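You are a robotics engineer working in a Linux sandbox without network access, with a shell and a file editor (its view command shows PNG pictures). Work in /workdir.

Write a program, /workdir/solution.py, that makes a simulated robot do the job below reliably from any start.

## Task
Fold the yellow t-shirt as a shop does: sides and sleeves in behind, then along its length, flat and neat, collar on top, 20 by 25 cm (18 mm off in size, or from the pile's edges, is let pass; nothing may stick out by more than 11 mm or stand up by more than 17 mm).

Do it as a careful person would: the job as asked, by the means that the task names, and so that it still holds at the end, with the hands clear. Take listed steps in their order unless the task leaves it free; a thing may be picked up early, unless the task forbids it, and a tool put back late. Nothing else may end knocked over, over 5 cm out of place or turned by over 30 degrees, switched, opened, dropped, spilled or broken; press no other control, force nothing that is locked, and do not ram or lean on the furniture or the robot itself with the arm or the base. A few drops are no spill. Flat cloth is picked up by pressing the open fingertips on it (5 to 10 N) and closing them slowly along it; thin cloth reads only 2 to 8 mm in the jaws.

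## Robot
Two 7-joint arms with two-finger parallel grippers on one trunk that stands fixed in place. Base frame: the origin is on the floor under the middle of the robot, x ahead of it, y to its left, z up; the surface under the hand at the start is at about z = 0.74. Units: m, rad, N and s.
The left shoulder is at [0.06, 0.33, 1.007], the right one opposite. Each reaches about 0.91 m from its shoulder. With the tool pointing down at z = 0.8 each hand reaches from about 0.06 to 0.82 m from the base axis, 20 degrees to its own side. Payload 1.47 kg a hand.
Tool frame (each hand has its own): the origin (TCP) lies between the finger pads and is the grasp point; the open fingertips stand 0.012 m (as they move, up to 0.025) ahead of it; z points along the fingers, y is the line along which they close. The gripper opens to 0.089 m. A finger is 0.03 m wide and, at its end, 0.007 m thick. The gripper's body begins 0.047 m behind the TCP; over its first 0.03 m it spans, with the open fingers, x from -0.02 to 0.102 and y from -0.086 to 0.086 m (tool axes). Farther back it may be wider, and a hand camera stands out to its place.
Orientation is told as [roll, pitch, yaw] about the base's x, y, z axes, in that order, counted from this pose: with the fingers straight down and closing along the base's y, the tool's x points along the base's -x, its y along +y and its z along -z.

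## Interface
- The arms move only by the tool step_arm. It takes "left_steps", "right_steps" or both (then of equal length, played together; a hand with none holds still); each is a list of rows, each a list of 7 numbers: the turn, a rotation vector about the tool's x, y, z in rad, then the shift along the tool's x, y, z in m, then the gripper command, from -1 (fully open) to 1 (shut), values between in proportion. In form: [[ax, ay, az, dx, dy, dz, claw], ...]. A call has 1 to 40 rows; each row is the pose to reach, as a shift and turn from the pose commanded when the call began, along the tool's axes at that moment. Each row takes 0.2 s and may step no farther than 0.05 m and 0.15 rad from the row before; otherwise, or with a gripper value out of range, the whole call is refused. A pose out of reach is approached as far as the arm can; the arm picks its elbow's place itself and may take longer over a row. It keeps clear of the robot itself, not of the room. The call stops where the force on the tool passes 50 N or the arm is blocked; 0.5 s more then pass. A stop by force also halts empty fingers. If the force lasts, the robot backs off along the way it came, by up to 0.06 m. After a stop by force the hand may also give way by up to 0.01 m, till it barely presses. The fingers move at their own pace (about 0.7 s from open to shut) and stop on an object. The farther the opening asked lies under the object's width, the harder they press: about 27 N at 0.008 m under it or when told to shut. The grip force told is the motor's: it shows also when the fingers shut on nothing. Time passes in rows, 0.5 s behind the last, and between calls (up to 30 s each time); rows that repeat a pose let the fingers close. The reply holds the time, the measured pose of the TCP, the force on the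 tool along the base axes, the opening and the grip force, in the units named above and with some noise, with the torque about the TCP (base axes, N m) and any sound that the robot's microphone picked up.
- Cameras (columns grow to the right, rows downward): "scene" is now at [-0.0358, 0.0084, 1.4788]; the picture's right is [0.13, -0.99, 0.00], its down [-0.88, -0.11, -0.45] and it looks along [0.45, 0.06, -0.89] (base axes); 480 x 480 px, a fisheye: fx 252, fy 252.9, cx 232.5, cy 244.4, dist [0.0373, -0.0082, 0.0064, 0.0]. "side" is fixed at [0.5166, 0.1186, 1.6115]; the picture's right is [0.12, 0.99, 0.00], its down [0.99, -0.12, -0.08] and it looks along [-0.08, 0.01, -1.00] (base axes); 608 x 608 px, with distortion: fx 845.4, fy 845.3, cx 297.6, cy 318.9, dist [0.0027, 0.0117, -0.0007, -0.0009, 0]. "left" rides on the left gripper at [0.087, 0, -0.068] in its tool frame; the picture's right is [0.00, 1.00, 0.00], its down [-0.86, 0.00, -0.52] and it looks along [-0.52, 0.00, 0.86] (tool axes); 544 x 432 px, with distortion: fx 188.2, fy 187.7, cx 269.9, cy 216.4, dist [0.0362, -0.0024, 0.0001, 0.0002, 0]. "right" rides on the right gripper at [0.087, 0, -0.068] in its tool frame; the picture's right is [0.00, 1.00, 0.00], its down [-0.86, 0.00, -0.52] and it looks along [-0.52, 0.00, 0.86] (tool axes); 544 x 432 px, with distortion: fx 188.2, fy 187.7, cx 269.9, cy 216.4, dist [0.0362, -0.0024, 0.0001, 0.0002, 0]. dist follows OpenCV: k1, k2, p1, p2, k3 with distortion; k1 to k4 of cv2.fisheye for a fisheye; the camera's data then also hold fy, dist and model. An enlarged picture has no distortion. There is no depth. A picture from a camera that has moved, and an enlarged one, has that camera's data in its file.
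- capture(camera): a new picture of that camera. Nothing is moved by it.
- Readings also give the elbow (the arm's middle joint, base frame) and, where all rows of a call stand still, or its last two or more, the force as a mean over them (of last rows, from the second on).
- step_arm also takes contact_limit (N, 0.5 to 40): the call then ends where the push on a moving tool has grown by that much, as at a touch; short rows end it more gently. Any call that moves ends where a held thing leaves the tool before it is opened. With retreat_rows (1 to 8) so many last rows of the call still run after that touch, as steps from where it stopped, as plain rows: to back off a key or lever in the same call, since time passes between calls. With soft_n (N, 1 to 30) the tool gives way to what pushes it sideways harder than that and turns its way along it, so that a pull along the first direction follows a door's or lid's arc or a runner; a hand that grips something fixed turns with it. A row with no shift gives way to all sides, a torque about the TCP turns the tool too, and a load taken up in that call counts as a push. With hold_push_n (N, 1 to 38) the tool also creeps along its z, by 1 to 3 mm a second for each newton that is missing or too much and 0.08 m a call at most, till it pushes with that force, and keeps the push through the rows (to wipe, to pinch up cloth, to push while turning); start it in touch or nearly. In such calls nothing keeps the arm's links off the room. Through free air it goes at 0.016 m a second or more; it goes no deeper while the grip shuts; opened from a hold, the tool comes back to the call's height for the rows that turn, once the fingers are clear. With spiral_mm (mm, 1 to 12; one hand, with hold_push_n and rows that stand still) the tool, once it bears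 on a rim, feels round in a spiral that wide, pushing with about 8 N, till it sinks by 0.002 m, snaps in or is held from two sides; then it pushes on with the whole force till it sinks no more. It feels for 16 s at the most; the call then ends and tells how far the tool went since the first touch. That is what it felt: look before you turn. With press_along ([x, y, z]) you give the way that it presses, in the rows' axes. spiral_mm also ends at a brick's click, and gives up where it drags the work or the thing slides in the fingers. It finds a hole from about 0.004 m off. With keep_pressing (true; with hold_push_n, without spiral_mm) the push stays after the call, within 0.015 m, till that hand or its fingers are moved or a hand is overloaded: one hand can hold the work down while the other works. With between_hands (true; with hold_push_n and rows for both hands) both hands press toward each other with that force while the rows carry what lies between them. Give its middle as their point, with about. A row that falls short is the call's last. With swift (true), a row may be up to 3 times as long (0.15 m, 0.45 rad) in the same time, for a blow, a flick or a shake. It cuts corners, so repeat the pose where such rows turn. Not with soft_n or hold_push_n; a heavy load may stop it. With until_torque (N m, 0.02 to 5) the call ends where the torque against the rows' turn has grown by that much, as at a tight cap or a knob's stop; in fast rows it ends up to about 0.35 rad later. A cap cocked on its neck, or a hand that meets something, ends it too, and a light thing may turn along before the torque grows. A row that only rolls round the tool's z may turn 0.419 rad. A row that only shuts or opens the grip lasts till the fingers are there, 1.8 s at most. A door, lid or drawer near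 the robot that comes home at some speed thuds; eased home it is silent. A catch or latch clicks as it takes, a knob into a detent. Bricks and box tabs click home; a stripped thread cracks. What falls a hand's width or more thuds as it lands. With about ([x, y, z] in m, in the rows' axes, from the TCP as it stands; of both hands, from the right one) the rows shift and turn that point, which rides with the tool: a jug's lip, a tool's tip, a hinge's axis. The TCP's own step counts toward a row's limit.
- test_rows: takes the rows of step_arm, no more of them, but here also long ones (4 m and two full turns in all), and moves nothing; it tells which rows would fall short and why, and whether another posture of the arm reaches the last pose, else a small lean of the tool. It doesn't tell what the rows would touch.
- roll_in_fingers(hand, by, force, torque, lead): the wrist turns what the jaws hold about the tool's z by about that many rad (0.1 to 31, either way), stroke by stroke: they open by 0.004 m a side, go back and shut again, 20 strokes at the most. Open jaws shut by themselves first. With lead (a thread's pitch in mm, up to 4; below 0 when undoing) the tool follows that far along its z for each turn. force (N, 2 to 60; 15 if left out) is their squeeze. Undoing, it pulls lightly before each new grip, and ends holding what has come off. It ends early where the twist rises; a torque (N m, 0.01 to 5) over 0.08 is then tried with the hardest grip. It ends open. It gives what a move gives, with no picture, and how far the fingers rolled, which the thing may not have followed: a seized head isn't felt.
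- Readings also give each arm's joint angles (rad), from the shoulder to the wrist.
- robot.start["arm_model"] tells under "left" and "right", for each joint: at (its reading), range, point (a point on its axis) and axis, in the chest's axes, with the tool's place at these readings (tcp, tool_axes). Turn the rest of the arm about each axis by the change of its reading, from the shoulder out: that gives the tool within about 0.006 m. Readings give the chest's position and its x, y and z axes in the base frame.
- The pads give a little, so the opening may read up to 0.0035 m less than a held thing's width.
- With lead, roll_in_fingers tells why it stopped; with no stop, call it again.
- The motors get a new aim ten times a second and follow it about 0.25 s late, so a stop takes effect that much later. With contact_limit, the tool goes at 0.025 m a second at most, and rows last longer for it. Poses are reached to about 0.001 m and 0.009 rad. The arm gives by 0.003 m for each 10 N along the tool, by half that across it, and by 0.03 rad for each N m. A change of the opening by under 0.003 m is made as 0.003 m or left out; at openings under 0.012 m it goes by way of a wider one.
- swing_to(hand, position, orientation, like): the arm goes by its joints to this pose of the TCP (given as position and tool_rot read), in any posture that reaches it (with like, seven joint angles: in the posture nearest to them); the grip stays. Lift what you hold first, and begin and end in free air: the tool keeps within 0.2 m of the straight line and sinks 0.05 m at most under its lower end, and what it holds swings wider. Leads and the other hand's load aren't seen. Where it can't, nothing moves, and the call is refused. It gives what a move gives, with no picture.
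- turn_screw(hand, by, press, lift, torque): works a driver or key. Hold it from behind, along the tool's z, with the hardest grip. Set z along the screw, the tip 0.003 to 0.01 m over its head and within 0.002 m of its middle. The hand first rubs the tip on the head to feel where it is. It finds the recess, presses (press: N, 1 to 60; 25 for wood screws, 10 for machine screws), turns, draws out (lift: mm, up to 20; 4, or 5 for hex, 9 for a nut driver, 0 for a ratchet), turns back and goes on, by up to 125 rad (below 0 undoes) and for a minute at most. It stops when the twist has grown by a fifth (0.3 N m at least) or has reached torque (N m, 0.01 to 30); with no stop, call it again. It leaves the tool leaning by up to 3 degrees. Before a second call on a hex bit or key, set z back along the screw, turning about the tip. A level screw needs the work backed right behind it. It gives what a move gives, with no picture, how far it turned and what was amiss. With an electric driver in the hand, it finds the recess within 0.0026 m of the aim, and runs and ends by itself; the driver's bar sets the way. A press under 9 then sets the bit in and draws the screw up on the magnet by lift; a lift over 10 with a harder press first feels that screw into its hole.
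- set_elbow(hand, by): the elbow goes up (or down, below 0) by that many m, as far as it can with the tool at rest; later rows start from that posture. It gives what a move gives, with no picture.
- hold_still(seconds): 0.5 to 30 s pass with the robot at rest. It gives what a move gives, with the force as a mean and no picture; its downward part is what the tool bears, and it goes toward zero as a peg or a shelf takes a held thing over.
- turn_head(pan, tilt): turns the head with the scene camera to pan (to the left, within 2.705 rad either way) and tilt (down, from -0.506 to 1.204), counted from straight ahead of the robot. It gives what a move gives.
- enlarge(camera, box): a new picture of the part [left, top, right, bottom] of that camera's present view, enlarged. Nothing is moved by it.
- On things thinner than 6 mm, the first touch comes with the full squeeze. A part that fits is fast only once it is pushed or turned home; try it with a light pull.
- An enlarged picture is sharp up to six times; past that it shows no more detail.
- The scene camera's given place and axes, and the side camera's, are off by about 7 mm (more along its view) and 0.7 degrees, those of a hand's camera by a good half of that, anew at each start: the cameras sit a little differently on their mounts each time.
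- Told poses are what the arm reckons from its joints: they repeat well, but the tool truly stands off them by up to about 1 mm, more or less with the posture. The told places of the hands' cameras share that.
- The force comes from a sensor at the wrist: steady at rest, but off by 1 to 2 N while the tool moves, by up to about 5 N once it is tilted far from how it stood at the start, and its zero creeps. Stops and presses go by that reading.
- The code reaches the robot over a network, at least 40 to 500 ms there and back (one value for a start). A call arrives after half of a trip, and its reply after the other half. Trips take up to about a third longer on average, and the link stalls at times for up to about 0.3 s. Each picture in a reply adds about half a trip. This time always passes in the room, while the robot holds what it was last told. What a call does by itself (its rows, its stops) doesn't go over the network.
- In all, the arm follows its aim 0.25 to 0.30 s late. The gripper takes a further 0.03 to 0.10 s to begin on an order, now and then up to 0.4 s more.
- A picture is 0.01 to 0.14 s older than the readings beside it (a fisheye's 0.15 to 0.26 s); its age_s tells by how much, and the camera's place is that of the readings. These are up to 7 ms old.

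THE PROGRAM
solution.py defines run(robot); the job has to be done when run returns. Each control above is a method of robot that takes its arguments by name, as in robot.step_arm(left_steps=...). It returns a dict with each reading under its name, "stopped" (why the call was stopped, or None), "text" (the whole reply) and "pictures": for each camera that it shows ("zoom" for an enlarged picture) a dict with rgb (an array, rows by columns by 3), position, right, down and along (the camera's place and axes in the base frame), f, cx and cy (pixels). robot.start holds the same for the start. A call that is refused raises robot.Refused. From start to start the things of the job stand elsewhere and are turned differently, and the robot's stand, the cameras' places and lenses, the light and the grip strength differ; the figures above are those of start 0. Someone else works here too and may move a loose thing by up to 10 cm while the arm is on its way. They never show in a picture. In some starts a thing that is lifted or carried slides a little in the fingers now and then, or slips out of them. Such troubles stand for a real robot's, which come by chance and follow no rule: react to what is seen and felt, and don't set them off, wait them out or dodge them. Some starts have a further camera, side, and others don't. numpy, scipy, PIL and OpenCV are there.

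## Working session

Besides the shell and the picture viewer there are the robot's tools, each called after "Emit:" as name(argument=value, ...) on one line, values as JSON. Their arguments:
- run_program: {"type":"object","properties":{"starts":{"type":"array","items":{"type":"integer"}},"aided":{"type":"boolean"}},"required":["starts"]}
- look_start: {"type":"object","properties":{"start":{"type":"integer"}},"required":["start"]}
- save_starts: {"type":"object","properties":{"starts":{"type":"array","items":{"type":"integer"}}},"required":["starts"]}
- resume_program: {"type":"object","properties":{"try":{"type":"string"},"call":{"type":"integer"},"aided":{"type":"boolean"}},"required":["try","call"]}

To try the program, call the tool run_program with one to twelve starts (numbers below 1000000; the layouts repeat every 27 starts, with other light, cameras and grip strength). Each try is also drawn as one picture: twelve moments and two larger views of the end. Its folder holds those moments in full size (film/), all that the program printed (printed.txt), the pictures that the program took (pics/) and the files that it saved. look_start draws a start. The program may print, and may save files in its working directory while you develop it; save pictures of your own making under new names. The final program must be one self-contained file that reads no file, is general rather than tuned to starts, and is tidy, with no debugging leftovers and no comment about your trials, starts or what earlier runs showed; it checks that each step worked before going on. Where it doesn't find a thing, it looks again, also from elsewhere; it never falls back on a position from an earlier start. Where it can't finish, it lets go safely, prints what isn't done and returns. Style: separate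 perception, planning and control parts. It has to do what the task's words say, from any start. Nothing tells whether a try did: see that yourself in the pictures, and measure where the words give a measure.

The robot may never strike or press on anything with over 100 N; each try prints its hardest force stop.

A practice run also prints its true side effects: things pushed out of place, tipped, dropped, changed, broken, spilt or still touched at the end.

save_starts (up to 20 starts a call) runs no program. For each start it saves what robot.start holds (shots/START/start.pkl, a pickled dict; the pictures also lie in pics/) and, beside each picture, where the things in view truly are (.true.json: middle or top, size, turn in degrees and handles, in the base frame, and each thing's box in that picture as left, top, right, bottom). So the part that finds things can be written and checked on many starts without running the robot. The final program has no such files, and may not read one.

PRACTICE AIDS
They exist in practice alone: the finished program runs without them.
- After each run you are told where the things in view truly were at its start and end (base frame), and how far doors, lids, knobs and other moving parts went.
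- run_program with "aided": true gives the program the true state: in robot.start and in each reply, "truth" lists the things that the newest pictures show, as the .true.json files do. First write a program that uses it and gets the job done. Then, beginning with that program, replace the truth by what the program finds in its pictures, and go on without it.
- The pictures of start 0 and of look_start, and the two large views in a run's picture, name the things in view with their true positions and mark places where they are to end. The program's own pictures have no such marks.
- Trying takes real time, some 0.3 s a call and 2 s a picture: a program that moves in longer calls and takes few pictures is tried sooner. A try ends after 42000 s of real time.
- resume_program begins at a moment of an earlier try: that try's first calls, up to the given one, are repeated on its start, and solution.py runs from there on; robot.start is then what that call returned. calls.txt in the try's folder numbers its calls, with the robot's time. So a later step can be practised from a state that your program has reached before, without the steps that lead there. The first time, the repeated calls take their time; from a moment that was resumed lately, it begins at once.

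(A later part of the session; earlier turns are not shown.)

```bash
cd /workdir; cat src/c_outline.py src/d_poses.py
```

```text
def resample(polygon, spacing):
    """Evenly spaced points of a closed polygon, counter-clockwise, with outward normals."""
    polygon = np.asarray(polygon, float)
    if cv2.contourArea(polygon.astype(np.float32), True) < 0:
        polygon = polygon[::-1]
    closed = np.vstack([polygon, polygon[:1]])
    run = np.r_[0, np.cumsum(distance(closed[1:], closed[:-1]))]
    marks = np.linspace(0, run[-1], max(8, int(run[-1] / spacing)), endpoint=False)
    points = np.column_stack([np.interp(marks, run, axis) for axis in closed.T])
    tangents = unit(gaussian_filter1d(points, 0.006 / spacing, axis=0, order=1, mode="wrap"))
    return points, tangents[:, ::-1] * [1, -1]


@dataclass
class Corner:
    point: np.ndarray
    outward: np.ndarray
    bend: float


class Outline:
    """The shirt's border in one view. Only where the table shows beside it is it `sure`."""
    SPACING = 0.004

    def __init__(self, view, mask):
        contours, _ = cv2.findContours(mask.astype(np.uint8), cv2.RETR_EXTERNAL,
                                       cv2.CHAIN_APPROX_NONE)
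        border = max(contours, key=len)
        self.view = view
        self.mask = cv2.fillPoly(np.zeros(mask.shape, np.uint8), [border], 1) > 0
        self.filling = view.place(np.argwhere(self.mask))
        self.area = len(self.filling) * view.cell ** 2
        self.centre = self.filling.mean(0)
        self.points, self.normals = resample(view.place(border[:, 0, ::-1]), self.SPACING)
        self.sure = np.any([view.sample(view.mat, self.points + gap * self.normals)
                            for gap in (0.005, 0.009, 0.014, 0.02)], axis=0)

    def corners(self, least_bend=0.6):
        """Places where the border bends outward sharply."""
        before = unit(self.points - np.roll(self.points, 7, 0))
        after = unit(np.roll(self.points, -7, 0) - self.points)
        bend = np.arctan2(before[:, 0] * after[:, 1] - before[:, 1] * after[:, 0],
                          (before * after).sum(1))
        peaks = (bend == maximum_filter1d(bend, 13, mode="wrap")) & (bend > least_bend)
        clear = ~maximum_filter1d(~self.sure, 5, mode="wrap")
        return [Corner(self.points[i], unit(before[i] - after[i]), bend[i])
                for i in np.flatnonzero(peaks & clear)]

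    def corner_near(self, point, radius, least_bend=0.6):
        near = [c for c in self.corners(least_bend) if distance(c.point, point) < radius]
        return min(near, key=lambda c: distance(c.point, point), default=None)

    def crossing(self, point, outward, radius):
        """Where the line through a point along `outward` leaves the shirt, or None."""
        along, across = ((self.points - point) @ turn_2d(angle_of(outward))).T
        near = (self.sure & (np.abs(across) < 0.012) & (np.abs(along) < radius)
                & (self.normals @ outward > 0.3))
        return point + outward * np.median(along[near]) if near.any() else None

    def shows_print(self, place):
        """Whether the cloth round a place bears the red print of the shirt's front."""
        inner = morph(self.mask, cv2.MORPH_ERODE, 9)
        cells = np.argwhere(inner)
        redness = self.view.redness[inner][distance(self.view.place(cells), place) < 0.075]
        return len(redness) > 0 and np.sum(redness > np.median(redness) + 0.06) * self.view.cell ** 2 > 5e-5


def find_outline(picture, z, centre, half_size, cell=0.002):
    view = TopView(picture, z, centre, half_size, cell)
    mask = largest_part(morph(morph(view.yellow, cv2.MORPH_OPEN, 3), cv2.MORPH_CLOSE, 3))
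    return Outline(view, mask) if mask.sum() * cell ** 2 > 0.001 else None


# The shirt's pattern: u across from its middle, v along from the top of the collar.
HALF_PATTERN = np.array([(0.0, 0.017), (0.053, 0.0), (0.063, 0.012), (0.165, 0.057), (0.26, 0.126),
                         (0.207, 0.205), (0.17, 0.195), (0.168, 0.464), (0.0, 0.464)])
PRINT_MIDDLE = (0.0, 0.16)
SHOULDER, SLEEVE_TIP, HEM_CORNER = HALF_PATTERN[[3, 4, 7]]
PATTERN, PATTERN_NORMALS = resample(np.vstack([HALF_PATTERN, HALF_PATTERN[-2:0:-1] * [-1, 1]]), 0.008)


@dataclass
class Fit:
    """The pattern laid over an outline, and which of its points the outline bears out."""
    angle: float
    origin: np.ndarray
    matched: np.ndarray

    def direction(self, uv):
        return np.asarray(uv, float) @ turn_2d(self.angle).T

    def place(self, uv):
        return self.origin + self.direction(uv)

    def local(self, xy):
        return (np.asarray(xy) - self.origin) @ turn_2d(self.angle)

    @property
    def far_side(self):
        """The sign of u on the side away from the robot."""
        return 1 if np.cos(self.angle) > 0 else -1

    def share(self, side, u_range, v_range):
        """How much of that stretch of the pattern's border is borne out."""
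        u, v = PATTERN[:, 0] * side, PATTERN[:, 1]
        part = (u_range[0] <= u) & (u <= u_range[1]) & (v_range[0] <= v) & (v <= v_range[1])
        return self.matched[part].mean()


def refine_fit(points, normals, angle, origin):
    """Pull the pattern onto border points that are near and face the same way."""
    tree = cKDTree(np.hstack([points, 0.022 * normals]))
    for radius in (0.03, 0.025, 0.02, 0.02, 0.016, 0.016, 0.016):
        turn = turn_2d(angle)
        placed, facing = origin + PATTERN @ turn.T, PATTERN_NORMALS @ turn.T
        gap, nearest = tree.query(np.hstack([placed, 0.022 * facing]))
        matched = gap < radius
        arm, normal = placed[matched] - origin, facing[matched]
        slopes = np.column_stack([normal, arm[:, 0] * normal[:, 1] - arm[:, 1] * normal[:, 0]])
        misses = ((points[nearest[matched]] - placed[matched]) * normal).sum(1)
        step = np.linalg.solve(slopes.T @ slopes + np.diag([0.5, 0.5, 0.02]), slopes.T @ misses)
        origin, angle = origin + step[:2], angle + step[2]
    return Fit(wrap(angle), origin, matched)


def fit_pattern(outline):
    """The best placing of the pattern on a shirt that lies at least partly flat, or None."""
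    points, normals = outline.points[outline.sure], outline.normals[outline.sure]
    if len(points) < 30:
        return None
    guesses = []
    for angle in np.arange(-np.pi, np.pi, 0.1):
        turn = turn_2d(angle)
        i, j = np.nonzero(PATTERN_NORMALS @ turn.T @ normals[::2].T > 0.96)
        origins = points[::2][j] - PATTERN[i] @ turn.T - outline.centre
        votes, xs, ys = np.histogram2d(*origins.T, bins=80, range=[(-0.6, 0.6)] * 2)
        votes = cv2.GaussianBlur(votes, (3, 3), 0.7)
        row, column = np.unravel_index(np.argmax(votes), votes.shape)
        guesses.append((votes.max(), angle, outline.centre + [xs[row], ys[column]] + 0.0075))
    guesses.sort(key=lambda guess: -guess[0])
    fits = [refine_fit(points, normals, angle, origin) for _, angle, origin in guesses[:14]]
    return max(fits, key=lambda fit: fit.matched.sum())


@dataclass
class Box:
    """A rectangle about a folded shirt; `along` points from the collar's end to the other."""
    centre: np.ndarray
    along: np.ndarray
    width: float
    length: float
    stick_out: float

    @property
    def across(self):
        """Square to `along`, away from the robot."""
        across = self.along[::-1] * [1, -1]
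        return across if across[0] > 0 else -across


def fit_box(outline, rough_along):
    """The rectangle that the long sides of a folded shirt run along."""
    angle = angle_of(rough_along)
    for _ in range(3):
        local = (outline.points - outline.centre) @ turn_2d(angle)
        facing = outline.normals @ heading(angle + np.pi / 2)
        sides = [local[side * facing > 0.85] for side in (-1, 1)]
        if min(map(len, sides)) < 10:
            return None
        angle += np.mean([np.polyfit(*side.T, 1)[0] for side in sides])
    low, high = (np.median(side[:, 1]) for side in sides)
    first, last = np.percentile(local[:, 0], [1, 99])
    centre = outline.centre + turn_2d(angle) @ [(first + last) / 2, (low + high) / 2]
    stick_out = max(local[:, 1].max() - high, low - local[:, 1].min())
    return Box(centre, heading(angle), high - low, last - first, stick_out)


# ======================================================================================
# Planning
# ======================================================================================
# A pose is [x, y, z, yaw, lean x, lean y, opening]. x, y, z lie midway between the
# fingertips. At yaw 0 the fingers close along y and the camera is on the far side. The
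# lean is the level direction in which the fingers point, times their angle from plumb.

YAW, LEAN, OPENING = 3, slice(4, 6), 6
FULL_OPENING, PINCH_OPENING = 0.089, 0.045
PINCH_TILT = 0.06  # brings the outer finger down on the table while the inner one is on cloth
FINGERS_DOWN = np.diag([1.0, -1.0, -1.0])
CAMERA_IN_TOOL = np.array([0.087, 0.0, -0.068])
WRIST_REACH, MOST_LEAN = 0.63, 0.95


def tool_axes(pose):
    lean = Rotation.from_rotvec([pose[5], -pose[4], 0.0])
    return (lean * Rotation.from_rotvec([0.0, 0.0, pose[YAW]])).as_matrix() @ FINGERS_DOWN


def tips_ahead(opening):
    """How far the fingertips stand ahead of the TCP; they swing on links."""
    return np.sqrt(0.055 ** 2 - (opening / 2 - 0.0089) ** 2) - 0.030


def tcp_of(pose):
    return pose[:3] - tool_axes(pose)[:, 2] * tips_ahead(pose[OPENING])


def shoulder_of(hand):
    return np.array([0.06, 0.33 * SIDE[hand], 1.007])


def bearing(hand, point):
    return angle_of(np.asarray(point[:2]) - shoulder_of(hand)[:2])


def in_reach(hand, pose, spare=0.0):
    fingers = tool_axes(pose)[:, 2]
    wrist = tcp_of(pose) - 0.247 * fingers - shoulder_of(hand)
    axial = wrist @ fingers
    return np.hypot(axial, np.linalg.norm(wrist - axial * fingers) - 0.076) < WRIST_REACH - spare


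def make_pose(xy, z, yaw=0.0, lean=(0.0, 0.0), opening=0.0):
    return np.array([*xy[:2], z, yaw, *lean, opening], float)


def shifted(pose, xy=(0.0, 0.0), up=0.0, opening=None):
    moved = pose + [*xy, up, 0, 0, 0, 0]
    if opening is not None:
        moved[OPENING] = opening
    return moved


def leaned(hand, pose, direction=None, spare=0.0):
    """The pose, leaned just enough (away from the shoulder by default) to be in reach, or None."""
    direction = heading(bearing(hand, pose)) if direction is None else direction
    pose = pose.copy()
    while not in_reach(hand, pose, spare):
        pose[LEAN] += 0.02 * direction
        if np.linalg.norm(pose[LEAN]) > MOST_LEAN:
            return None
    return pose


def reachable(hand, pose, spare=0.012):
    """The pose, leaned and if need be drawn toward the robot until it is in reach."""
    for _ in range(50):
        found = leaned(hand, pose, spare=spare)
        if found is not None:
            return found
        pose = shifted(pose, -0.01 * heading(bearing(hand, pose)))
    raise Setback("a pose is out of reach")


def park_pose(hand):
    return make_pose((0.42, 0.50 * SIDE[hand]), 1.03, opening=FULL_OPENING)


def view_pose(hand, centre, camera_z):
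    """Puts the hand's camera over a place, with the fingers out of the way."""
    pose = make_pose(centre, camera_z, lean=(0.33, 0.0), opening=FULL_OPENING)
    pose[:3] -= tool_axes(pose) @ (CAMERA_IN_TOOL - [0, 0, tips_ahead(FULL_OPENING)])
    pose[0] = max(pose[0], 0.40)
    while not in_reach(hand, pose, spare=0.012):
        pose = shifted(pose, -0.01 * heading(bearing(hand, pose)))
    return pose


@dataclass
class Grip:
    """A place on the shirt's border to pinch: one finger outside it, one `bite` inside."""
    point: np.ndarray
    outward: np.ndarray
    at_corner: bool = False
    bite: float = 0.026

    @property
    def held(self):
        """The spot of cloth that ends up at the fingertips."""
        return self.point - self.bite * self.outward


def pinch_pose(hand, grip, table_z):
    """Open fingers set down astride the border, or None if that is out of reach.

    Far from the shoulder the tool has to lean, which it can only do about the line of
    closing; that line is then turned as little as will do."""
    ahead = bearing(hand, grip.point)
    off = wrap(angle_of(grip.outward) + np.pi / 2 - ahead, np.pi)
    for share in np.linspace(1, 0, 11):
        yaw = ahead + share * off
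        outward = heading(yaw + np.pi / 2)
        outward *= np.sign(heading(ahead + off + np.pi / 2) @ grip.outward)
        inner = grip.held if share == 1 else grip.point - 0.012 * grip.outward - 0.016 * outward
        pose = make_pose(inner + outward * PINCH_OPENING / 2, table_z, yaw, -PINCH_TILT * outward,
                         PINCH_OPENING)
        pose = leaned(hand, pose, heading(yaw), spare=0.008)
        lean = np.inf if pose is None else abs(pose[LEAN] @ heading(yaw))
        if lean < 0.45 + 0.35 * (1 - abs(share * off) / (np.pi / 2)):
            return shifted(pose, up=0.010 * np.sin(lean))
    return None


def closing_line(pose, grip):
    """The level direction from the inner finger to the outer one."""
    line = heading(pose[YAW] + np.pi / 2)
    return line if line @ (pose[:2] - grip.held) > 0 else -line


def hover_pose(hand, pinch):
    return reachable(hand, shifted(pinch, up=0.085))


def middle_and_line(poses):
    return (poses["left"][:3] + poses["right"][:3]) / 2, poses["left"][:3] - poses["right"][:3]


def farthest_out(hand, y, z):
    pose = make_pose((0.9, y), z)
    while pose[0] > 0.5 and leaned(hand, pose, spare=0.012) is None:
        pose[0] -= 0.005
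    return pose


def plan_hoist(poses, y, heights, yaws):
    """From any two holds to side by side about `y`, as far out as the arms reach."""
    middle, line = middle_and_line(poses)
    span = np.linalg.norm(line)
    goal, goal_line = middle_and_line({hand: farthest_out(hand, y + SIDE[hand] * span / 2, heights[hand])
                                       for hand in HANDS})
    routes = {hand: [] for hand in HANDS}
    for rise, share in ((0.2, 0.0), (0.55, 0.33), (0.85, 0.66), (1.0, 1.0)):
        between = np.r_[span * heading((1 - share) * angle_of(line) + share * angle_of(goal_line)),
                        rise * goal_line[2]]
        for hand in HANDS:
            place = middle + (goal - middle) * [share, share, rise] + SIDE[hand] * between / 2
            yaw = (1 - share) * poses[hand][YAW] + share * yaws[hand]
            routes[hand].append(reachable(hand, make_pose(place, place[2], yaw)))
    return routes


def plan_lay(hand, pose, end_x, floor, length):
    """Down and toward the robot, so that the `length` of cloth that hangs is drawn out on the table."""
    start_x = farthest_out(hand, pose[1], floor + length - 0.02)[0]
    return [reachable(hand, make_pose((start_x + share * (end_x - start_x), pose[1]), floor + height, pose[YAW]))
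            for share, height in ((0.0, length - 0.02), (0.5, 0.56 * length), (0.87, 0.06), (1.0, 0.018))]


def plan_arc(hand, pose, landing, height):
    """Carries a held edge over a fold line to the pose `landing`."""
    return [reachable(hand, shifted(pose + (1 - np.cos(angle)) / 2 * (landing - pose), up=height * np.sin(angle)))
            for angle in np.linspace(0, np.pi, 9)[1:]]


def mirrored(point, line_point, normal):
    return point - 2 * ((point - line_point) @ normal) * normal


def flap_landing(pose, line, fold, normal, z):
    """Where a pinch that closed along `line` ends when its flap is turned over, and its new line.

    The fingers end pointing at the fold, so that the bit they hold falls away from it."""
    turn = 2 * wrap(angle_of(normal) - angle_of(line))
    line = heading(angle_of(line) + turn)
    return make_pose(mirrored(pose[:2], fold, normal), z, pose[YAW] + turn, LANDING_LEAN * line), line


NEAR_HAND_LEAN, LANDING_LEAN = 0.6, 0.35
END_LEAN = (0.17, 0.5)


def plan_end_pinches(grips, far_hand, table_z):
    """Pinches side by side on the strip's end; the near hand leans in under the far one's arm."""
    pinches = {}
    for hand, grip in grips.items():
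        pose = None if grip is None else pinch_pose(hand, grip, table_z)
        if pose is None:
            raise Setback("the collar's end is out of reach")
        if hand != far_hand:
            lean = pose[LEAN] @ heading(pose[YAW])
            pose[LEAN] += max(NEAR_HAND_LEAN - lean, 0.0) * heading(pose[YAW])
            pose[2] = table_z + 0.010 * np.sin(max(lean, NEAR_HAND_LEAN))
        pinches[hand] = pose
    return pinches


def end_landing(hand, pose, place, z, is_far):
    if is_far:
        return make_pose(place, z, pose[YAW])
    return make_pose(place, z, 0.0, (END_LEAN[0], -END_LEAN[1] * SIDE[hand]))
```

```bash
cd /workdir; cat src/e_grips.py src/f_control.py
```

```text
# The shoulder is held this far from the middle to lay the shirt by one side. The body then
# hangs from the inner end of the pinched ridge, which is where the fold comes to lie.
SHOULDER_U = 0.125
SIDE_BITE, SLEEVE_BITE = 0.02, 0.02
HEM_RISE = 0.033  # the hem's corner is held this much farther out than the fold needs


def corner_grip(corner):
    return Grip(corner.point, corner.outward, at_corner=True, bite=0.03)


def by_hand(grips):
    return dict(zip(HANDS, sorted(grips, key=lambda grip: -grip.point[1])))


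def is_sleeve_tip(corner, fit):
    if fit is None or fit.matched.mean() < 0.36:
        return False
    u, v = fit.local(corner.point)
    return distance((abs(u), v), SLEEVE_TIP) < 0.03 and fit.share(np.sign(u), (0.1, 0.3), (0.0, 0.21)) > 0.6


def outermost_grip(outline, fit, table):
    """The hand and the grip for a sleeve's tip, or else a square corner that sticks far out."""
    def merit(corner):
        return (distance(corner.point, outline.centre) - 0.03 * abs(corner.bend - np.pi / 2)
                + 0.15 * is_sleeve_tip(corner, fit))

    for corner in sorted(outline.corners(0.4), key=merit, reverse=True):
        for hand in sorted(HANDS, key=lambda hand: -SIDE[hand] * corner.point[1]):
            grip = corner_grip(corner)
            if corner.point[0] > table.near + 0.01 and pinch_pose(hand, grip, table.z) is not None:
                return hand, grip
    raise Setback("no corner of the shirt is in reach")


def farthest_corner(outline, way):
    corners = [c for c in outline.corners(0.5) if (c.point - outline.centre) @ way > 0.08]
    if not corners:
        raise Setback("no corner shows at the shirt's end")
    return max(corners, key=lambda c: c.point @ way + 0.02 * c.bend)


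def end_grips(outline, way, by_flank):
    """For a shirt drawn out by one corner, grips on that corner and on the end that trails `way`.

    Corners may lie on each other at the trailing tip; `by_flank` takes that end where it is widest."""
    tip, leading = (farthest_corner(outline, sign * way) for sign in (1, -1))
    flanks = [c for c in outline.corners() if by_flank and 0.04 < (tip.point - c.point) @ way < 0.17]
    across = [abs((c.point - leading.point) @ way[::-1]) for c in flanks]
    trailing = flanks[np.argmax(across)] if max(across, default=0.0) > 0.06 else tip
    return corner_grip(leading), corner_grip(trailing)


def edge_grip(outline, point, outward, radius, **options):
    border = outline.crossing(point, outward, radius)
    return None if border is None else Grip(border, outward, **options)


def shoulder_grip(outline, fit):
    place = (SHOULDER_U * fit.far_side, np.interp(SHOULDER_U, *HALF_PATTERN[2:5].T))
    return edge_grip(outline, fit.place(place), fit.direction((0, -1)), 0.045)


def side_grip(outline, fit):
    """On the far side's edge, as close to the hem as that edge runs on; None if little of it shows."""
    u, v = (fit.local(outline.points) * [fit.far_side, 1]).T
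    outward = fit.direction((fit.far_side, 0))
    on_edge = (outline.sure & (np.abs(u - HEM_CORNER[0]) < 0.045) & (v > 0.22) & (v < HEM_CORNER[1] + 0.04)
               & (outline.normals @ outward > 0.82))
    order = np.flatnonzero(on_edge)[np.argsort(v[on_edge])]
    runs = np.split(order, 1 + np.flatnonzero(distance(outline.points[order[1:]], outline.points[order[:-1]]) > 0.02))
    edge = max(runs, key=len)
    if len(edge) * outline.SPACING < 0.07 or v[edge[-1]] < 0.33:
        return None
    return edge_grip(outline, outline.points[edge[-1]] - fit.direction((0, 0.018)), outward, 0.02, bite=SIDE_BITE)


def is_at_hem(grip, fit):
    return fit.local(grip.point)[1] > HEM_CORNER[1] - 0.055


def sleeve_grip(outline, fit):
    """On the far sleeve's upper edge, close to its tip; None unless the sleeve lies out."""
    flip = np.array([fit.far_side, 1])
    tip = outline.points[np.argmax(fit.local(outline.points) @ (unit([1.0, -0.2]) * flip))]
    if distance(fit.local(tip), SLEEVE_TIP * flip) > 0.055 or abs(fit.local(tip)[0]) < 0.215:
        return None
    edge = unit(tip - fit.place(SHOULDER * flip))
    return edge_grip(outline, tip - 0.025 * edge, edge[::-1] * [1, -1] * fit.far_side, 0.03, bite=SLEEVE_BITE)


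def far_side_shows(outline, fit):
    """Whether the far shoulder and side can be told, with the body spread between them."""
    return (fit is not None and abs(np.cos(fit.angle)) > 0.45 and outline.area > 0.085
            and fit.matched.mean() > 0.33 and fit.share(fit.far_side, (0.0, 0.3), (0.0, 0.5)) > 0.5
            and side_grip(outline, fit) is not None and shoulder_grip(outline, fit) is not None)


def near_fold(outline, fit):
    """A point of the near side's fold line and its normal (away from the robot), or None."""
    local = fit.local(outline.points) * [-fit.far_side, 1]
    border = local[outline.sure & (local[:, 0] > 0) & (local[:, 1] > 0.07) & (local[:, 1] < 0.42)]
    if len(border) < 50:
        return None
    line = np.polyfit(border[:, 1], border[:, 0], 1)
    ends = np.array([(np.polyval(line, v), v) for v in (0.07, 0.42)])
    bulge = border[:, 0] - np.polyval(line, border[:, 1])
    if np.abs(ends[:, 0] - FOLDED_WIDTH / 2).max() > 0.035 or np.abs(bulge).max() > 0.02:
        return None
    first, last = fit.place(ends * [-fit.far_side, 1])
    normal = unit(last - first)[::-1] * [1, -1]
    return (first + last) / 2, normal * np.sign(normal[0])


def is_strip(box):
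    """Whether both sides are folded in and the length is still to be folded."""
    return (box is not None and abs(box.width - FOLDED_WIDTH) < 0.035
            and abs(box.length - HEM_CORNER[1]) < 0.04 and box.stick_out < 0.025)


def is_pile(box):
    return (box is not None and abs(box.width - FOLDED_WIDTH) < 0.05
            and abs(box.length - FOLDED_LENGTH) < 0.05)


# ======================================================================================
# Control
# ======================================================================================

class Arms:
    """Plays routes of poses through step_arm and keeps track of what was commanded."""
    READY_JOINTS = (-0.2, -0.3, 0.0, 2.0, 0.0, 1.4, 0.0)
    REPORTED_AXES = np.diag([-1.0, 1.0, -1.0])
    STIFFNESS = 1500.0

    def __init__(self, robot):
        self.robot = robot
        self.reading = robot.start
        self.pose = {hand: self.measured_pose(hand, 0.0, FULL_OPENING) for hand in HANDS}

    def force(self, hand):
        return np.array(self.reading[hand + "_force"], float)

    def holds_cloth(self, hand):
        return self.pose[hand][OPENING] == 0 and self.reading[hand + "_grip_width"] > 0.0007

    def measured_pose(self, hand, near_yaw, opening):
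        axes = Rotation.from_euler("xyz", self.reading[hand + "_tool_rot"]).as_matrix() @ self.REPORTED_AXES
        fingers = axes[:, 2]
        lean = unit(fingers[:2]) * np.arccos(np.clip(-fingers[2], -1, 1))
        upright = Rotation.from_rotvec([-lean[1], lean[0], 0.0]).apply(axes[:, 0])
        tips = self.reading[hand + "_position"] + fingers * tips_ahead(opening)
        return make_pose(tips, tips[2], near_yaw + wrap(angle_of(upright) - near_yaw), lean, opening)

    def swing(self, hand, pose):
        """To the pose, in a posture that leaves every joint room to move; False if that is refused."""
        turn = Rotation.from_matrix(tool_axes(pose) @ self.REPORTED_AXES).as_euler("xyz")
        try:
            self.reading = self.robot.swing_to(hand=hand, position=tcp_of(pose).tolist(),
                                               orientation=turn.tolist(), like=list(self.READY_JOINTS))
        except self.robot.Refused:
            return False
        self.pose[hand] = self.measured_pose(hand, pose[YAW], self.pose[hand][OPENING])
        return True

    def unwind(self, hand, most):
        """Takes up the ready posture again if the arm has wound away from it."""
        drift = np.abs(np.subtract(self.reading[hand + "_joint angles"], self.READY_JOINTS))
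        if np.any(drift > most):
            self.swing(hand, self.pose[hand])

    def rows(self, hand, poses):
        origin, axes = tcp_of(self.pose[hand]), tool_axes(self.pose[hand])
        return [[*Rotation.from_matrix(axes.T @ tool_axes(pose)).as_rotvec().tolist(),
                 *((tcp_of(pose) - origin) @ axes).tolist(),
                 float(np.clip(1 - 2 * pose[OPENING] / FULL_OPENING, -1, 1))] for pose in poses]

    def subdivide(self, routes, step, finger_step):
        """Row by row poses that take the hands through their waypoints together."""
        poses = {hand: [self.pose[hand]] for hand in routes}
        for leg in range(max(map(len, routes.values()))):
            ends = {hand: (poses[hand][-1], reachable(hand, route[min(leg, len(route) - 1)], 0.0))
                    for hand, route in routes.items()}
            need = max(max(distance(a[:3], b[:3]) / step, distance(tcp_of(a), tcp_of(b)) / 0.046,
                           distance(a[3:6], b[3:6]) / 0.135, abs(a[OPENING] - b[OPENING]) / finger_step)
                       for a, b in ends.values())
            for hand, (a, b) in ends.items():
                poses[hand] += list(np.linspace(a, b, max(1, int(np.ceil(need - 1e-6))) + 1)[1:])
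        return {hand: rows[1:] for hand, rows in poses.items()}

    def move(self, routes, step=0.046, finger_step=1.0, contact_limit=None):
        """Returns whether the move ended at a touch; any other stop is a Setback."""
        poses = self.subdivide(routes, step, finger_step)
        options = {} if contact_limit is None else {"contact_limit": contact_limit}
        for first in range(0, len(next(iter(poses.values()))), 40):
            batch = {hand: rows[first:first + 40] for hand, rows in poses.items()}
            self.reading = self.robot.step_arm(
                **{hand + "_steps": self.rows(hand, rows) for hand, rows in batch.items()}, **options)
            stopped = self.reading["stopped"]
            for hand, rows in batch.items():
                aim = rows[-1]
                actual = self.measured_pose(hand, aim[YAW], aim[OPENING])
                if distance(actual[:3], aim[:3]) > 0.02 or distance(actual[3:6], aim[3:6]) > 0.1:
                    stopped = stopped or "an arm fell short of its pose"
                self.pose[hand] = aim
            if stopped:
                for hand in batch:
                    self.pose[hand] = self.measured_pose(hand, *self.pose[hand][[YAW, OPENING]])
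                if contact_limit is None:
                    raise Setback(str(stopped))
                return True
        return False

    def feel_table(self, hand, xy):
        """The height at which the fingertips meet the table, or None."""
        over = make_pose(xy, NOMINAL_TABLE_Z + 0.03, opening=PINCH_OPENING)
        self.move({hand: [shifted(over, up=0.06), over]})
        touched = self.move({hand: [shifted(over, up=-0.06)]}, step=0.003, contact_limit=4.0)
        height = self.pose[hand][2]
        self.move({hand: [shifted(over, up=0.06), park_pose(hand)]})
        return height if touched else None

    def pinch(self, pinches, lines):
        """Presses the open fingertips down and shuts them toward the inner finger."""
        free = {hand: self.force(hand)[2] for hand in pinches}
        self.move({hand: [shifted(pose, up=0.012), shifted(pose, up=0.004), shifted(pose, up=-0.002)]
                   for hand, pose in pinches.items()})
        routes = {}
        for hand in pinches:
            push = self.force(hand)[2] - free[hand]
            ease = np.clip((push - np.clip(push, 5.0, 10.0)) / self.STIFFNESS, -0.003, 0.01)
            pressed = shifted(self.pose[hand], up=ease)
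            shut = shifted(pressed, -lines[hand] * PINCH_OPENING / 2, 0.001, opening=0.0)
            routes[hand] = [pressed, shut, shut]
        self.move(routes, finger_step=0.012)

    def check_holds(self, hands):
        for hand in hands:
            if not self.holds_cloth(hand):
                raise Setback(f"the {hand} hand holds no cloth")

    def release(self, wipes, lift=0.10):
        """Opens the hands, slides each by its wipe to smooth the held bit down, and lifts."""
        routes = {}
        for hand, wipe in wipes.items():
            opened = shifted(self.pose[hand], 0.6 * wipe, 0.002, PINCH_OPENING - 0.005)
            wiped = shifted(opened, 0.4 * wipe, 0.003)
            routes[hand] = [opened, wiped, reachable(hand, shifted(wiped, up=lift))]
        self.move(routes, finger_step=0.014)

    def park(self, hands=HANDS):
        routes = {hand: [park_pose(hand)] for hand in hands
                  if distance(self.pose[hand], park_pose(hand)) > 0.02}
        if routes:
            self.move(routes)
        for hand in hands:
            self.unwind(hand, 1.3)


class Eyes:
    """Takes pictures and turns them into outlines."""

    def __init__(self, robot):
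        self.robot = robot
        self.mounts = {}
        self.gains = {}

    def rectified(self, camera, picture):
        """The picture without its camera's colour cast and mounting error."""
        if self.gains.get(camera) is None:
            self.gains[camera] = colour_gains(picture)
        if self.gains[camera] is not None:
            picture = dict(picture, rgb=cv2.transform(picture["rgb"], np.diag(self.gains[camera])))
        return corrected(picture, self.mounts.get(camera, np.zeros(6)))

    def picture(self, camera):
        return self.rectified(camera, self.robot.capture(camera=camera)["pictures"][camera])

    def enlarged(self, camera, box):
        return self.rectified(camera, self.robot.enlarge(camera=camera, box=list(box))["pictures"]["zoom"])

    def from_head(self, table):
        centre = ((table.near + table.far) / 2, 0.0)
        return find_outline(self.picture("scene"), table.z + 0.01, centre, (0.5, 0.9), cell=0.003)

    def from_above(self, hand, centre, z):
        return find_outline(self.enlarged(hand, (95, 10, 445, 288)), z, centre, 0.42)

    def close_up(self, hand, centre, z):
        return find_outline(self.picture(hand), z, centre, 0.11, cell=0.001)
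```

```bash
cd /workdir; cat src/g_job.py; cat solution.py; cat dev/wrap.py
```

```text
# ======================================================================================
# The job
# ======================================================================================

class Folder:
    """Looks at the shirt, does the step that its state calls for, and looks again."""
    MOST_STEPS, MOST_SECONDS, MOST_FLIPS = 30, 900, 4
    STRIP_WIDTH = 0.193
    SIDE_ARC = 0.65
    SIDE_ALLOWANCE = 0.012
    LENGTH_ARC = 0.13
    OVERHANG = 0.062
    FOLD_X = 0.41
    TAUT_EASE = 0.008

    def __init__(self, robot):
        self.robot = robot
        self.arms = Arms(robot)
        self.eyes = Eyes(robot)
        self.table = None
        self.along = None  # from the collar to the hem, once the shirt lies face down
        self.flips_left = self.MOST_FLIPS  # before the shirt is drawn out afresh
        self.openings = 0
        self.alarms = 0  # how often in a row a close look has disagreed with the survey

    # ---- getting ready and looking

    def go_home(self):
        first, second = sorted(HANDS, key=lambda hand: -SIDE[hand] * self.arms.pose[hand][1])
        done = self.arms.swing(first, park_pose(first))
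        self.arms.swing(second, park_pose(second))
        if not done:
            self.arms.swing(first, park_pose(first))
        self.arms.park()

    def search_with_head(self, find):
        for pan, tilt in ((0.0, 0.9), (0.5, 0.9), (-0.5, 0.9), (0.0, 1.2), (0.0, 0.6)):
            self.robot.turn_head(pan=pan, tilt=tilt)
            found = find()
            if found is not None:
                return found
        raise Setback("the table or the shirt is not to be seen")

    def prepare(self):
        """Finds the table, feels its height and calibrates the hands' cameras on its edges."""
        self.go_home()
        table = self.search_with_head(lambda: find_table(self.eyes.picture("scene")))
        heap = self.search_with_head(lambda: self.eyes.from_head(table))
        x = max(table.near + 0.1, 0.42)
        hand = "right" if heap.centre[1] > 0 else "left"
        table.z = self.arms.feel_table(hand, (x, 0.36 * SIDE[hand])) or table.z
        pictures = []
        for ahead, height, yaw, lean in ((0.08, 0.33, 1.2, 0.0), (0.0, 0.15, 1.2, 0.0), (0.0, 0.15, 0.0, 0.3),
                                         (0.0, 0.15, -1.2, 0.0), (0.08, 0.33, -1.2, 0.0), (0.08, 0.36, 0.0, 0.5)):
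            self.arms.move({hand: [reachable(hand, make_pose(
                (x + ahead, 0.32 * SIDE[hand]), table.z + height, yaw * SIDE[hand], (lean, 0.0),
                FULL_OPENING))] for hand in HANDS})
            pictures += [(hand, self.eyes.picture(hand)) for hand in HANDS]
        self.eyes.mounts, self.table = calibrate_mounts(pictures, table)

    def look_from_above(self, hand, centre):
        """The shirt's outline by one hand's camera, which moves on if it is off the mark."""
        other = self.arms.pose[OTHER[hand]]
        for _ in range(2):
            aim = np.array(centre)
            aim[1] = SIDE[hand] * max(SIDE[hand] * aim[1], SIDE[hand] * other[1] + 0.28)
            self.arms.move({hand: [view_pose(hand, aim, self.table.z + 0.52)]})
            outline = self.eyes.from_above(hand, centre, self.table.z + 0.005)
            if outline is None:
                break
            if outline.sure.mean() > 0.93 or distance(outline.centre, centre) < 0.07:
                break
            centre = outline.centre
        if outline is None:
            raise Setback("the shirt is not under the camera")
        return outline

    def survey(self):
        """The outline of the shirt lying free."""
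        self.arms.park()
        rough = self.eyes.from_head(self.table) or self.search_with_head(lambda: self.eyes.from_head(self.table))
        centre = (rough.points.min(0) + rough.points.max(0)) / 2
        return self.look_from_above("left" if centre[1] > 0 else "right", centre)

    # ---- taking hold

    def plan_pinches(self, grips):
        if any(grip is None for grip in grips.values()):
            raise Setback("a place to pinch does not show")
        pinches = {hand: pinch_pose(hand, grip, self.table.z) for hand, grip in grips.items()}
        if any(pinch is None for pinch in pinches.values()):
            raise Setback("a place to pinch is out of reach")
        return pinches

    def confirm(self, hand, grip, outline):
        """The grip as the hovering hand sees it; a Setback if the shirt has been moved."""
        close = self.eyes.close_up(hand, grip.point, self.table.z + 0.004)
        near = [] if close is None else close.points[close.sure & (distance(close.points, grip.point) < 0.07)]
        off = np.median(cKDTree(outline.points).query(near)[0]) if len(near) >= 5 else 0.04
        if off > 0.012 * (1 + self.alarms):
            self.alarms += 1
            raise Setback("the shirt is not where it was seen")
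        if close is None:
            return grip
        if grip.at_corner:
            corner = close.corner_near(grip.point, 0.02, 0.3)
            point = corner and corner.point
        else:
            point = close.crossing(grip.point, grip.outward, 0.015)
        return grip if point is None else replace(grip, point=point)

    def take(self, grips, outline, pinches=None):
        """Pinches the grips; returns by hand the direction from the inner to the outer finger."""
        plan = pinches or self.plan_pinches
        routes = {hand: [park_pose(hand)] for hand in HANDS if not self.arms.holds_cloth(hand)}
        routes.update({hand: [hover_pose(hand, pinch)] for hand, pinch in plan(grips).items()})
        self.arms.move(routes)
        for hand in grips:
            self.arms.unwind(hand, [1.7, np.inf, 1.7] + [np.inf] * 4)
        grips = {hand: self.confirm(hand, grip, outline) for hand, grip in grips.items()}
        self.alarms, lines, missing = 0, {}, grips
        for tries_left in (1, 0):
            pinches = plan(missing)
            lines.update({hand: closing_line(pinches[hand], missing[hand]) for hand in missing})
            self.arms.pinch(pinches, lines)
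            missing = {hand: replace(grip, point=grip.point - 0.012 * grip.outward)
                       for hand, grip in missing.items() if not self.arms.holds_cloth(hand)}
            if not missing or not tries_left:
                break
            self.arms.release(dict.fromkeys(missing, np.zeros(2)), lift=0.03)
        self.arms.check_holds(grips)
        return lines

    def carry(self, routes, **options):
        self.arms.move(routes, **options)
        self.arms.check_holds(routes)

    def pull_taut(self, most):
        """Draws the hands apart until the cloth between them pulls, then eases off."""
        line = unit(middle_and_line(self.arms.pose)[1][:2])

        def apart(by):
            return {hand: [reachable(hand, shifted(self.arms.pose[hand], SIDE[hand] * by * line))]
                    for hand in HANDS}

        if self.arms.move(apart(most), step=0.005, contact_limit=2.0):
            self.carry(apart(-self.TAUT_EASE))

    # ---- opening the heap

    def trail_out(self, hand):
        """Hangs the shirt from one hand and draws it out toward the other hand's side."""
        x, z, side = max(self.table.near + 0.175, 0.50), self.table.z, SIDE[hand]
        self.carry({hand: [reachable(hand, make_pose((x, y * side), z + height, bearing(hand, (x, y * side))))
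                           for y, height in ((self.arms.pose[hand][1] * side, 0.22), (0.38, 0.50), (0.41, 0.63),
                                             (0.15, 0.33), (-0.10, 0.09), (-0.21, 0.02))]})
        self.arms.release({hand: np.array([0.0, -0.03 * side])})
        return self.look_from_above(hand, (x, 0.05 * side))

    def hang_and_lay(self, end, length, slack, rises=None, yaws=None):
        """Hangs the shirt from both hands and lays it out toward the robot, till they are at `end`."""
        level = dict.fromkeys(HANDS, 0.0)
        floors = {hand: self.table.z + rise for hand, rise in (rises or level).items()}
        heights = {hand: floor + length + 0.05 for hand, floor in floors.items()}
        self.carry(plan_hoist(self.arms.pose, end[1], heights, yaws or level))
        self.pull_taut(slack)
        self.carry({hand: plan_lay(hand, self.arms.pose[hand], end[0], floors[hand], length) for hand in HANDS})

    def open_out(self, outline, fit):
        """Draws the shirt out by one corner, then hangs it by both ends and lays it down."""
        self.along, self.flips_left = None, self.MOST_FLIPS
        hand, grip = outermost_grip(outline, fit, self.table)
        for tries_left in (2, 1, 0):
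            self.take({hand: grip}, outline)
            outline = self.trail_out(hand)
            way = np.array([0.0, SIDE[hand]])
            grip = corner_grip(farthest_corner(outline, way))
            if np.ptp(outline.points @ way) > 0.45 or not tries_left:
                break
        by_flank, self.openings = self.openings % 3 == 0, self.openings + 1
        self.take(by_hand(end_grips(outline, way, by_flank)), outline)
        span = distance(*(self.arms.pose[hand][:2] for hand in HANDS))
        self.hang_and_lay((0.35, -0.08 * SIDE[hand]), 0.42, np.clip((0.6 - span) / 2, 0.01, 0.08))
        overhang = self.table.near + 0.045 - self.arms.pose[hand][0]
        if overhang > 0:
            self.carry({hand: [shifted(pose, (overhang / 2, 0.0), 0.4 * overhang), shifted(pose, (overhang, 0.0), 0.005)]
                        for hand, pose in self.arms.pose.items()})
        self.arms.release({hand: np.array([0.0, 0.035 * SIDE[hand]]) for hand in HANDS})

    # ---- folding

    def lay_by_side(self, outline, fit, face_up):
        """Turns the shirt over. The held side falls on top: from face up, on the back."""
        shoulder, hem = shoulder_grip(outline, fit), side_grip(outline, fit)
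        hem_hand = "left" if hem.point[1] > shoulder.point[1] else "right"
        other, side, self.along = OTHER[hem_hand], SIDE[hem_hand], None
        lines = self.take({hem_hand: hem, other: shoulder}, outline)
        end_x = max(self.table.near + 0.055, self.FOLD_X)
        self.hang_and_lay((end_x, -0.075 * side * face_up), 0.395, 0.04, {hem_hand: HEM_RISE, other: 0.0},
                          {hem_hand: self.arms.pose[hem_hand][YAW] - angle_of(lines[hem_hand]), other: 0.0})
        self.carry({hem_hand: [shifted(self.arms.pose[hem_hand], (HEM_RISE * x, 0.0), -HEM_RISE * z)
                               for x, z in ((0.7, 0.3), (1.0, 1.0))]})
        self.arms.release({hem_hand: np.array([0.03, 0.0]), other: np.array([0.0, -0.035 * side])})
        if face_up and is_at_hem(hem, fit):
            self.along = np.array([0.0, side])

    def fold_a_side(self, outline, fit):
        """Goes on with a smooth shirt whose far side shows; returns False if it is given up."""
        face_up = outline.shows_print(fit.place(PRINT_MIDDLE))
        fold = None if face_up or self.along is None else near_fold(outline, fit)
        if fold is not None and sleeve_grip(outline, fit) is not None and is_at_hem(side_grip(outline, fit), fit):
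            self.fold_second_side(outline, fit, *fold)
            return True
        self.flips_left -= not face_up
        if self.flips_left > 0:
            self.lay_by_side(outline, fit, face_up)
        return self.flips_left > 0

    def fold_second_side(self, outline, fit, near_point, normal):
        """Carries the far sleeve and hem corner over a line parallel to the first fold."""
        self.along = fit.direction((0, 1))
        sleeve, side = sleeve_grip(outline, fit), side_grip(outline, fit)
        grips = by_hand([sleeve, side])
        lines = self.take(grips, outline)
        pleat = np.clip(SLEEVE_TIP[0] - 0.025 - abs(fit.local(sleeve.point)[0]), 0.0, 0.04)
        fold, routes, wipes = near_point + (self.STRIP_WIDTH + self.SIDE_ALLOWANCE / 2) * normal, {}, {}
        for hand, grip in grips.items():
            pull, height = (pleat, 0.028) if grip is sleeve else (0.0, 0.015)
            start = shifted(self.arms.pose[hand], pull * normal, 0.012)
            landing, line = flap_landing(start, lines[hand], fold, normal, self.table.z + height)
            routes[hand] = [reachable(hand, start),
                            *plan_arc(hand, start, landing, self.SIDE_ARC * (start[:2] - fold) @ normal)]
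            wipes[hand] = -0.035 * line
        self.carry(routes, step=0.03)
        self.arms.release(wipes)

    def fold_length(self, outline, box):
        """Carries the collar's end over to the hem."""
        collar = box.centre - box.along * box.length / 2
        far_hand = "left" if box.along[1] < 0 else "right"
        offsets = {far_hand: 0.077, OTHER[far_hand]: -0.077}
        grips = {hand: edge_grip(outline, collar + offset * box.across, -box.along, 0.05)
                 for hand, offset in offsets.items()}
        self.take(grips, outline, lambda grips: plan_end_pinches(grips, far_hand, self.table.z))
        fold, routes = box.centre + box.along * self.OVERHANG / 2, {}
        for hand in grips:
            pose = self.arms.pose[hand]
            landing = end_landing(hand, pose, mirrored(pose[:2], fold, box.along), self.table.z + 0.022, hand == far_hand)
            routes[hand] = plan_arc(hand, pose, landing, self.LENGTH_ARC)
        self.carry(routes, step=0.035)
        self.arms.release(dict.fromkeys(grips, 0.04 * box.along))
        self.arms.park([OTHER[far_hand]])

    def step(self):
        """Does the next step; returns True when there is none left."""
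        outline = self.survey()
        box = None if self.along is None else fit_box(outline, self.along)
        if is_pile(box):
            print(f"folded to {box.width:.3f} by {box.length:.3f} m, stick-out {box.stick_out:.3f}")
            return True
        if is_strip(box):
            self.fold_length(outline, box)
            return False
        fit = fit_pattern(outline)
        if not (far_side_shows(outline, fit) and self.fold_a_side(outline, fit)):
            self.open_out(outline, fit)
        return False

    def let_go(self):
        """Sets down on the table whatever is held, then lifts the hands clear and parks them."""
        arms = self.arms
        held = [hand for hand in HANDS if arms.holds_cloth(hand)]
        shut = [hand for hand in HANDS if hand not in held and arms.pose[hand][OPENING] == 0]
        with suppress(Setback):
            if shut:
                arms.release(dict.fromkeys(shut, np.zeros(2)))
            arms.park([hand for hand in HANDS if hand not in held])
        with suppress(Setback):
            if any(arms.pose[hand][2] > self.table.z + 0.06 for hand in held):
                x = max(self.table.near + 0.15, 0.5)
                arms.move({hand: [make_pose((x, 0.2 * SIDE[hand]), self.table.z + 0.05)] for hand in held})
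        with suppress(Setback):
            if held:
                arms.release(dict.fromkeys(held, np.zeros(2)))
        try:
            arms.park()
        except Setback:
            with suppress(Setback):
                self.go_home()

    def run(self):
        for _ in range(self.MOST_STEPS):
            try:
                if self.table is None:
                    self.prepare()
                if self.step():
                    self.arms.park()
                    return
            except Setback as setback:
                print("Setback:", setback)
                self.let_go()
            if self.arms.reading["t"] > self.MOST_SECONDS:
                break
        self.let_go()
        print("Not done: the shirt is not folded.")


def run(robot):
    Folder(robot).run()
import sys,os
sys.path.insert(0,'/workdir/dev')
import wrap
def run(robot):
    k=int(os.getcwd().split('start')[-1])
    wrap.run(robot,dict(HEM_RISE=(0.025,0.04)[k%2],LENGTH_ARC=(0.11,0.15,0.19)[k%3],SIDE_ARC=(0.55,0.75)[k//2%2]),limit=245)
"""development wrapper: logs every call, picture and step of prog.Folder to files; prints little."""
import sys,os,time,pickle,traceback,contextlib,functools,numpy as np,cv2
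import prog as P
class Done(BaseException): pass
class Proxy:
    def __init__(s,robot,limit,wall):
        s.robot=robot; s.start=robot.start; s.Refused=robot.Refused; s.n=0; s.r=robot.start; s.limit=limit; s.t0=time.time(); s.wall=wall; s.tag='start'; s.f=open('log.txt','w',buffering=1); s.trace=[]
    def truth(s): return (s.r.get('truth') or [None])[0]
    def log(s,*a): print(*a,file=s.f)
    def __getattr__(s,name):
        def call(**k):
            if s.r['t']>s.limit or time.time()-s.t0>s.wall: raise Done()
            r=getattr(s.robot,name)(**k); s.n+=1; s.r=dict(s.r,**{a:b for a,b in r.items() if a!='pictures'})
            for cam,p in (r.get('pictures') or {}).items():
                q=dict(p); q['jpg']=cv2.imencode('.jpg',q.pop('rgb'),[cv2.IMWRITE_JPEG_QUALITY,95])[1]
                pickle.dump(dict(pic=q,cam=k.get('camera'),truth=s.truth(),r=s.r),open(f'{s.n:03d}_{s.tag}_{cam}.pkl','wb'))
            if name not in('capture','enlarge'):
                f=lambda v,n=3:np.round(np.array(v,float),n).tolist()
                s.log(f"  [{s.n}] {name} t{r['t']} w{time.time()-s.t0:.0f}",*[f"|{h[0]} {f(r[h+'_position'])} F{f(r[h+'_force'],1)} o{r[h+'_grip_width']:.4f} q{f(r[h+'_joint angles'],1)}" for h in P.HANDS if h+'_steps' in k or k.get('hand')==h],r['stopped'] or '')
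                extra=[l for l in r['text'].split('\n') if l and not l.startswith(('t:','left_','right_','chest','head','left joints','right joints'))]
                if extra: s.log('     TEXT',extra)
            return r
        return call
STEPS='prepare survey take trail_out hang_and_lay open_out lay_by_side lay_by_shoulders fold_second_side fold_length let_go touch_up'.split()
def stereo(px,job,c,tag):
    h='left' if c[1]>0 else 'right'; px.tag=tag+'_film'
    for dy in (0.05,-0.05):
        job.arms.move({h:[P.view_pose(h,c+[0,dy*P.SIDE[h]],job.table.z+0.33)]}); px.enlarge(camera=h,box=[130,30,410,270])
    return h
def inspect(px,job,press):
    c=np.array(px.truth()['centre'][:2]); A=job.arms; z=job.table.z; h=stereo(px,job,c,'stereo'); s=P.SIDE[h]; px.log('top before',px.truth()['top_z'])
    low=P.make_pose(c+[0,0.21*s],z+0.11,np.pi/2*s,(0,-0.55*s),P.FULL_OPENING)
    A.move({h:[P.shifted(low,up=0.1),low]}); px.tag='low_film'; px.enlarge(camera=h,box=[130,60,410,280])
    if press and job.along is not None:
        for off in (0.045,-0.045):
            p=P.make_pose(c-0.095*job.along+[off,0],z+0.075,np.pi/2*s,opening=0.05); A.move({h:[P.shifted(p,up=0.03),p]})
            A.move({h:[P.shifted(p,up=-0.07)]},step=0.005,contact_limit=10.); A.move({h:[p]})
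        stereo(px,job,c,'pressed'); px.log('top after',px.truth()['top_z'])
def run(robot,variant={},limit=330,wall=3.2*3600,truth_face=False,film=True):
    px=Proxy(robot,limit,wall); story=[]
    class F(P.Folder): pass
    for k,v in variant.items(): setattr(F,k,v) if hasattr(F,k) else setattr(P,k,v)
    def logged(name):
        f=getattr(P.Folder,name)
        def g(self,*a,**k):
            old=px.tag; px.tag=name; t=px.truth(); px.log(name,'t',px.r['t'],*([t['own_corners'],t['neck'],'top',t['top_z'],'open',t['lies_open']] if t else []))
            if name=='take': px.log('   grips',{h:g and (g.point.round(3).tolist(),g.outward.round(2).tolist()) for h,g in a[0].items()})
            if name not in('survey','take','trail_out','hang_and_lay'): story.append(('first' if a[2] else 'flip') if name=='lay_by_side' else name.replace('fold_','').replace('lay_by_','')); story[-1]+=f"@{px.r['t']:.0f}"*('@' not in story[-1])
            try: return f(self,*a,**k)
            finally:
                px.tag=old
                if name=='prepare': px.log('table',self.table,{h:m.round(4).tolist() for h,m in self.eyes.mounts.items()}); pickle.dump((self.table,self.eyes.mounts),open('calib.pk','wb'))
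        return g
    for n in STEPS:
        if hasattr(P.Folder,n): setattr(F,n,logged(n))
    def carry(self,*a,**k):
        P.Folder.carry(self,*a,**k)
        if film and k.get('step',1)>0.01 and len(next(iter(a[0].values())))>2: old=px.tag; px.tag+='_film'; px.enlarge(camera='scene',box=[115,60,365,310]); px.tag=old
    F.carry=carry
    px.log(variant); F(px) if 0 else None
    with contextlib.redirect_stdout(px.f):
        job=F(px)
        try: job.run()
        except Done: story.append('LIMIT')
        except Exception: traceback.print_exc(file=px.f); story.append('CRASH '+traceback.format_exc()[-200:])
    try:
        px.limit=px.wall=1e9; px.tag='end_film'; t=px.truth(); p=px.capture(camera='scene')['pictures']['scene']
        u,v=P.project(p,t['centre']); px.enlarge(camera='scene',box=[int(u-55),int(v-55),int(u+55),int(v+55)])
    except Exception: pass
    if 'LIMIT' not in story and px.truth():
        try: inspect(px,job,variant.get('PRESS'))
        except Exception: traceback.print_exc(file=px.f)
    px.log('END',px.r['t'],px.truth()); px.log(*story)
    print(*story[1:],'end',px.r['t'],*[l.strip() for l in open('log.txt') if l.startswith(('folded','Not done'))])
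```

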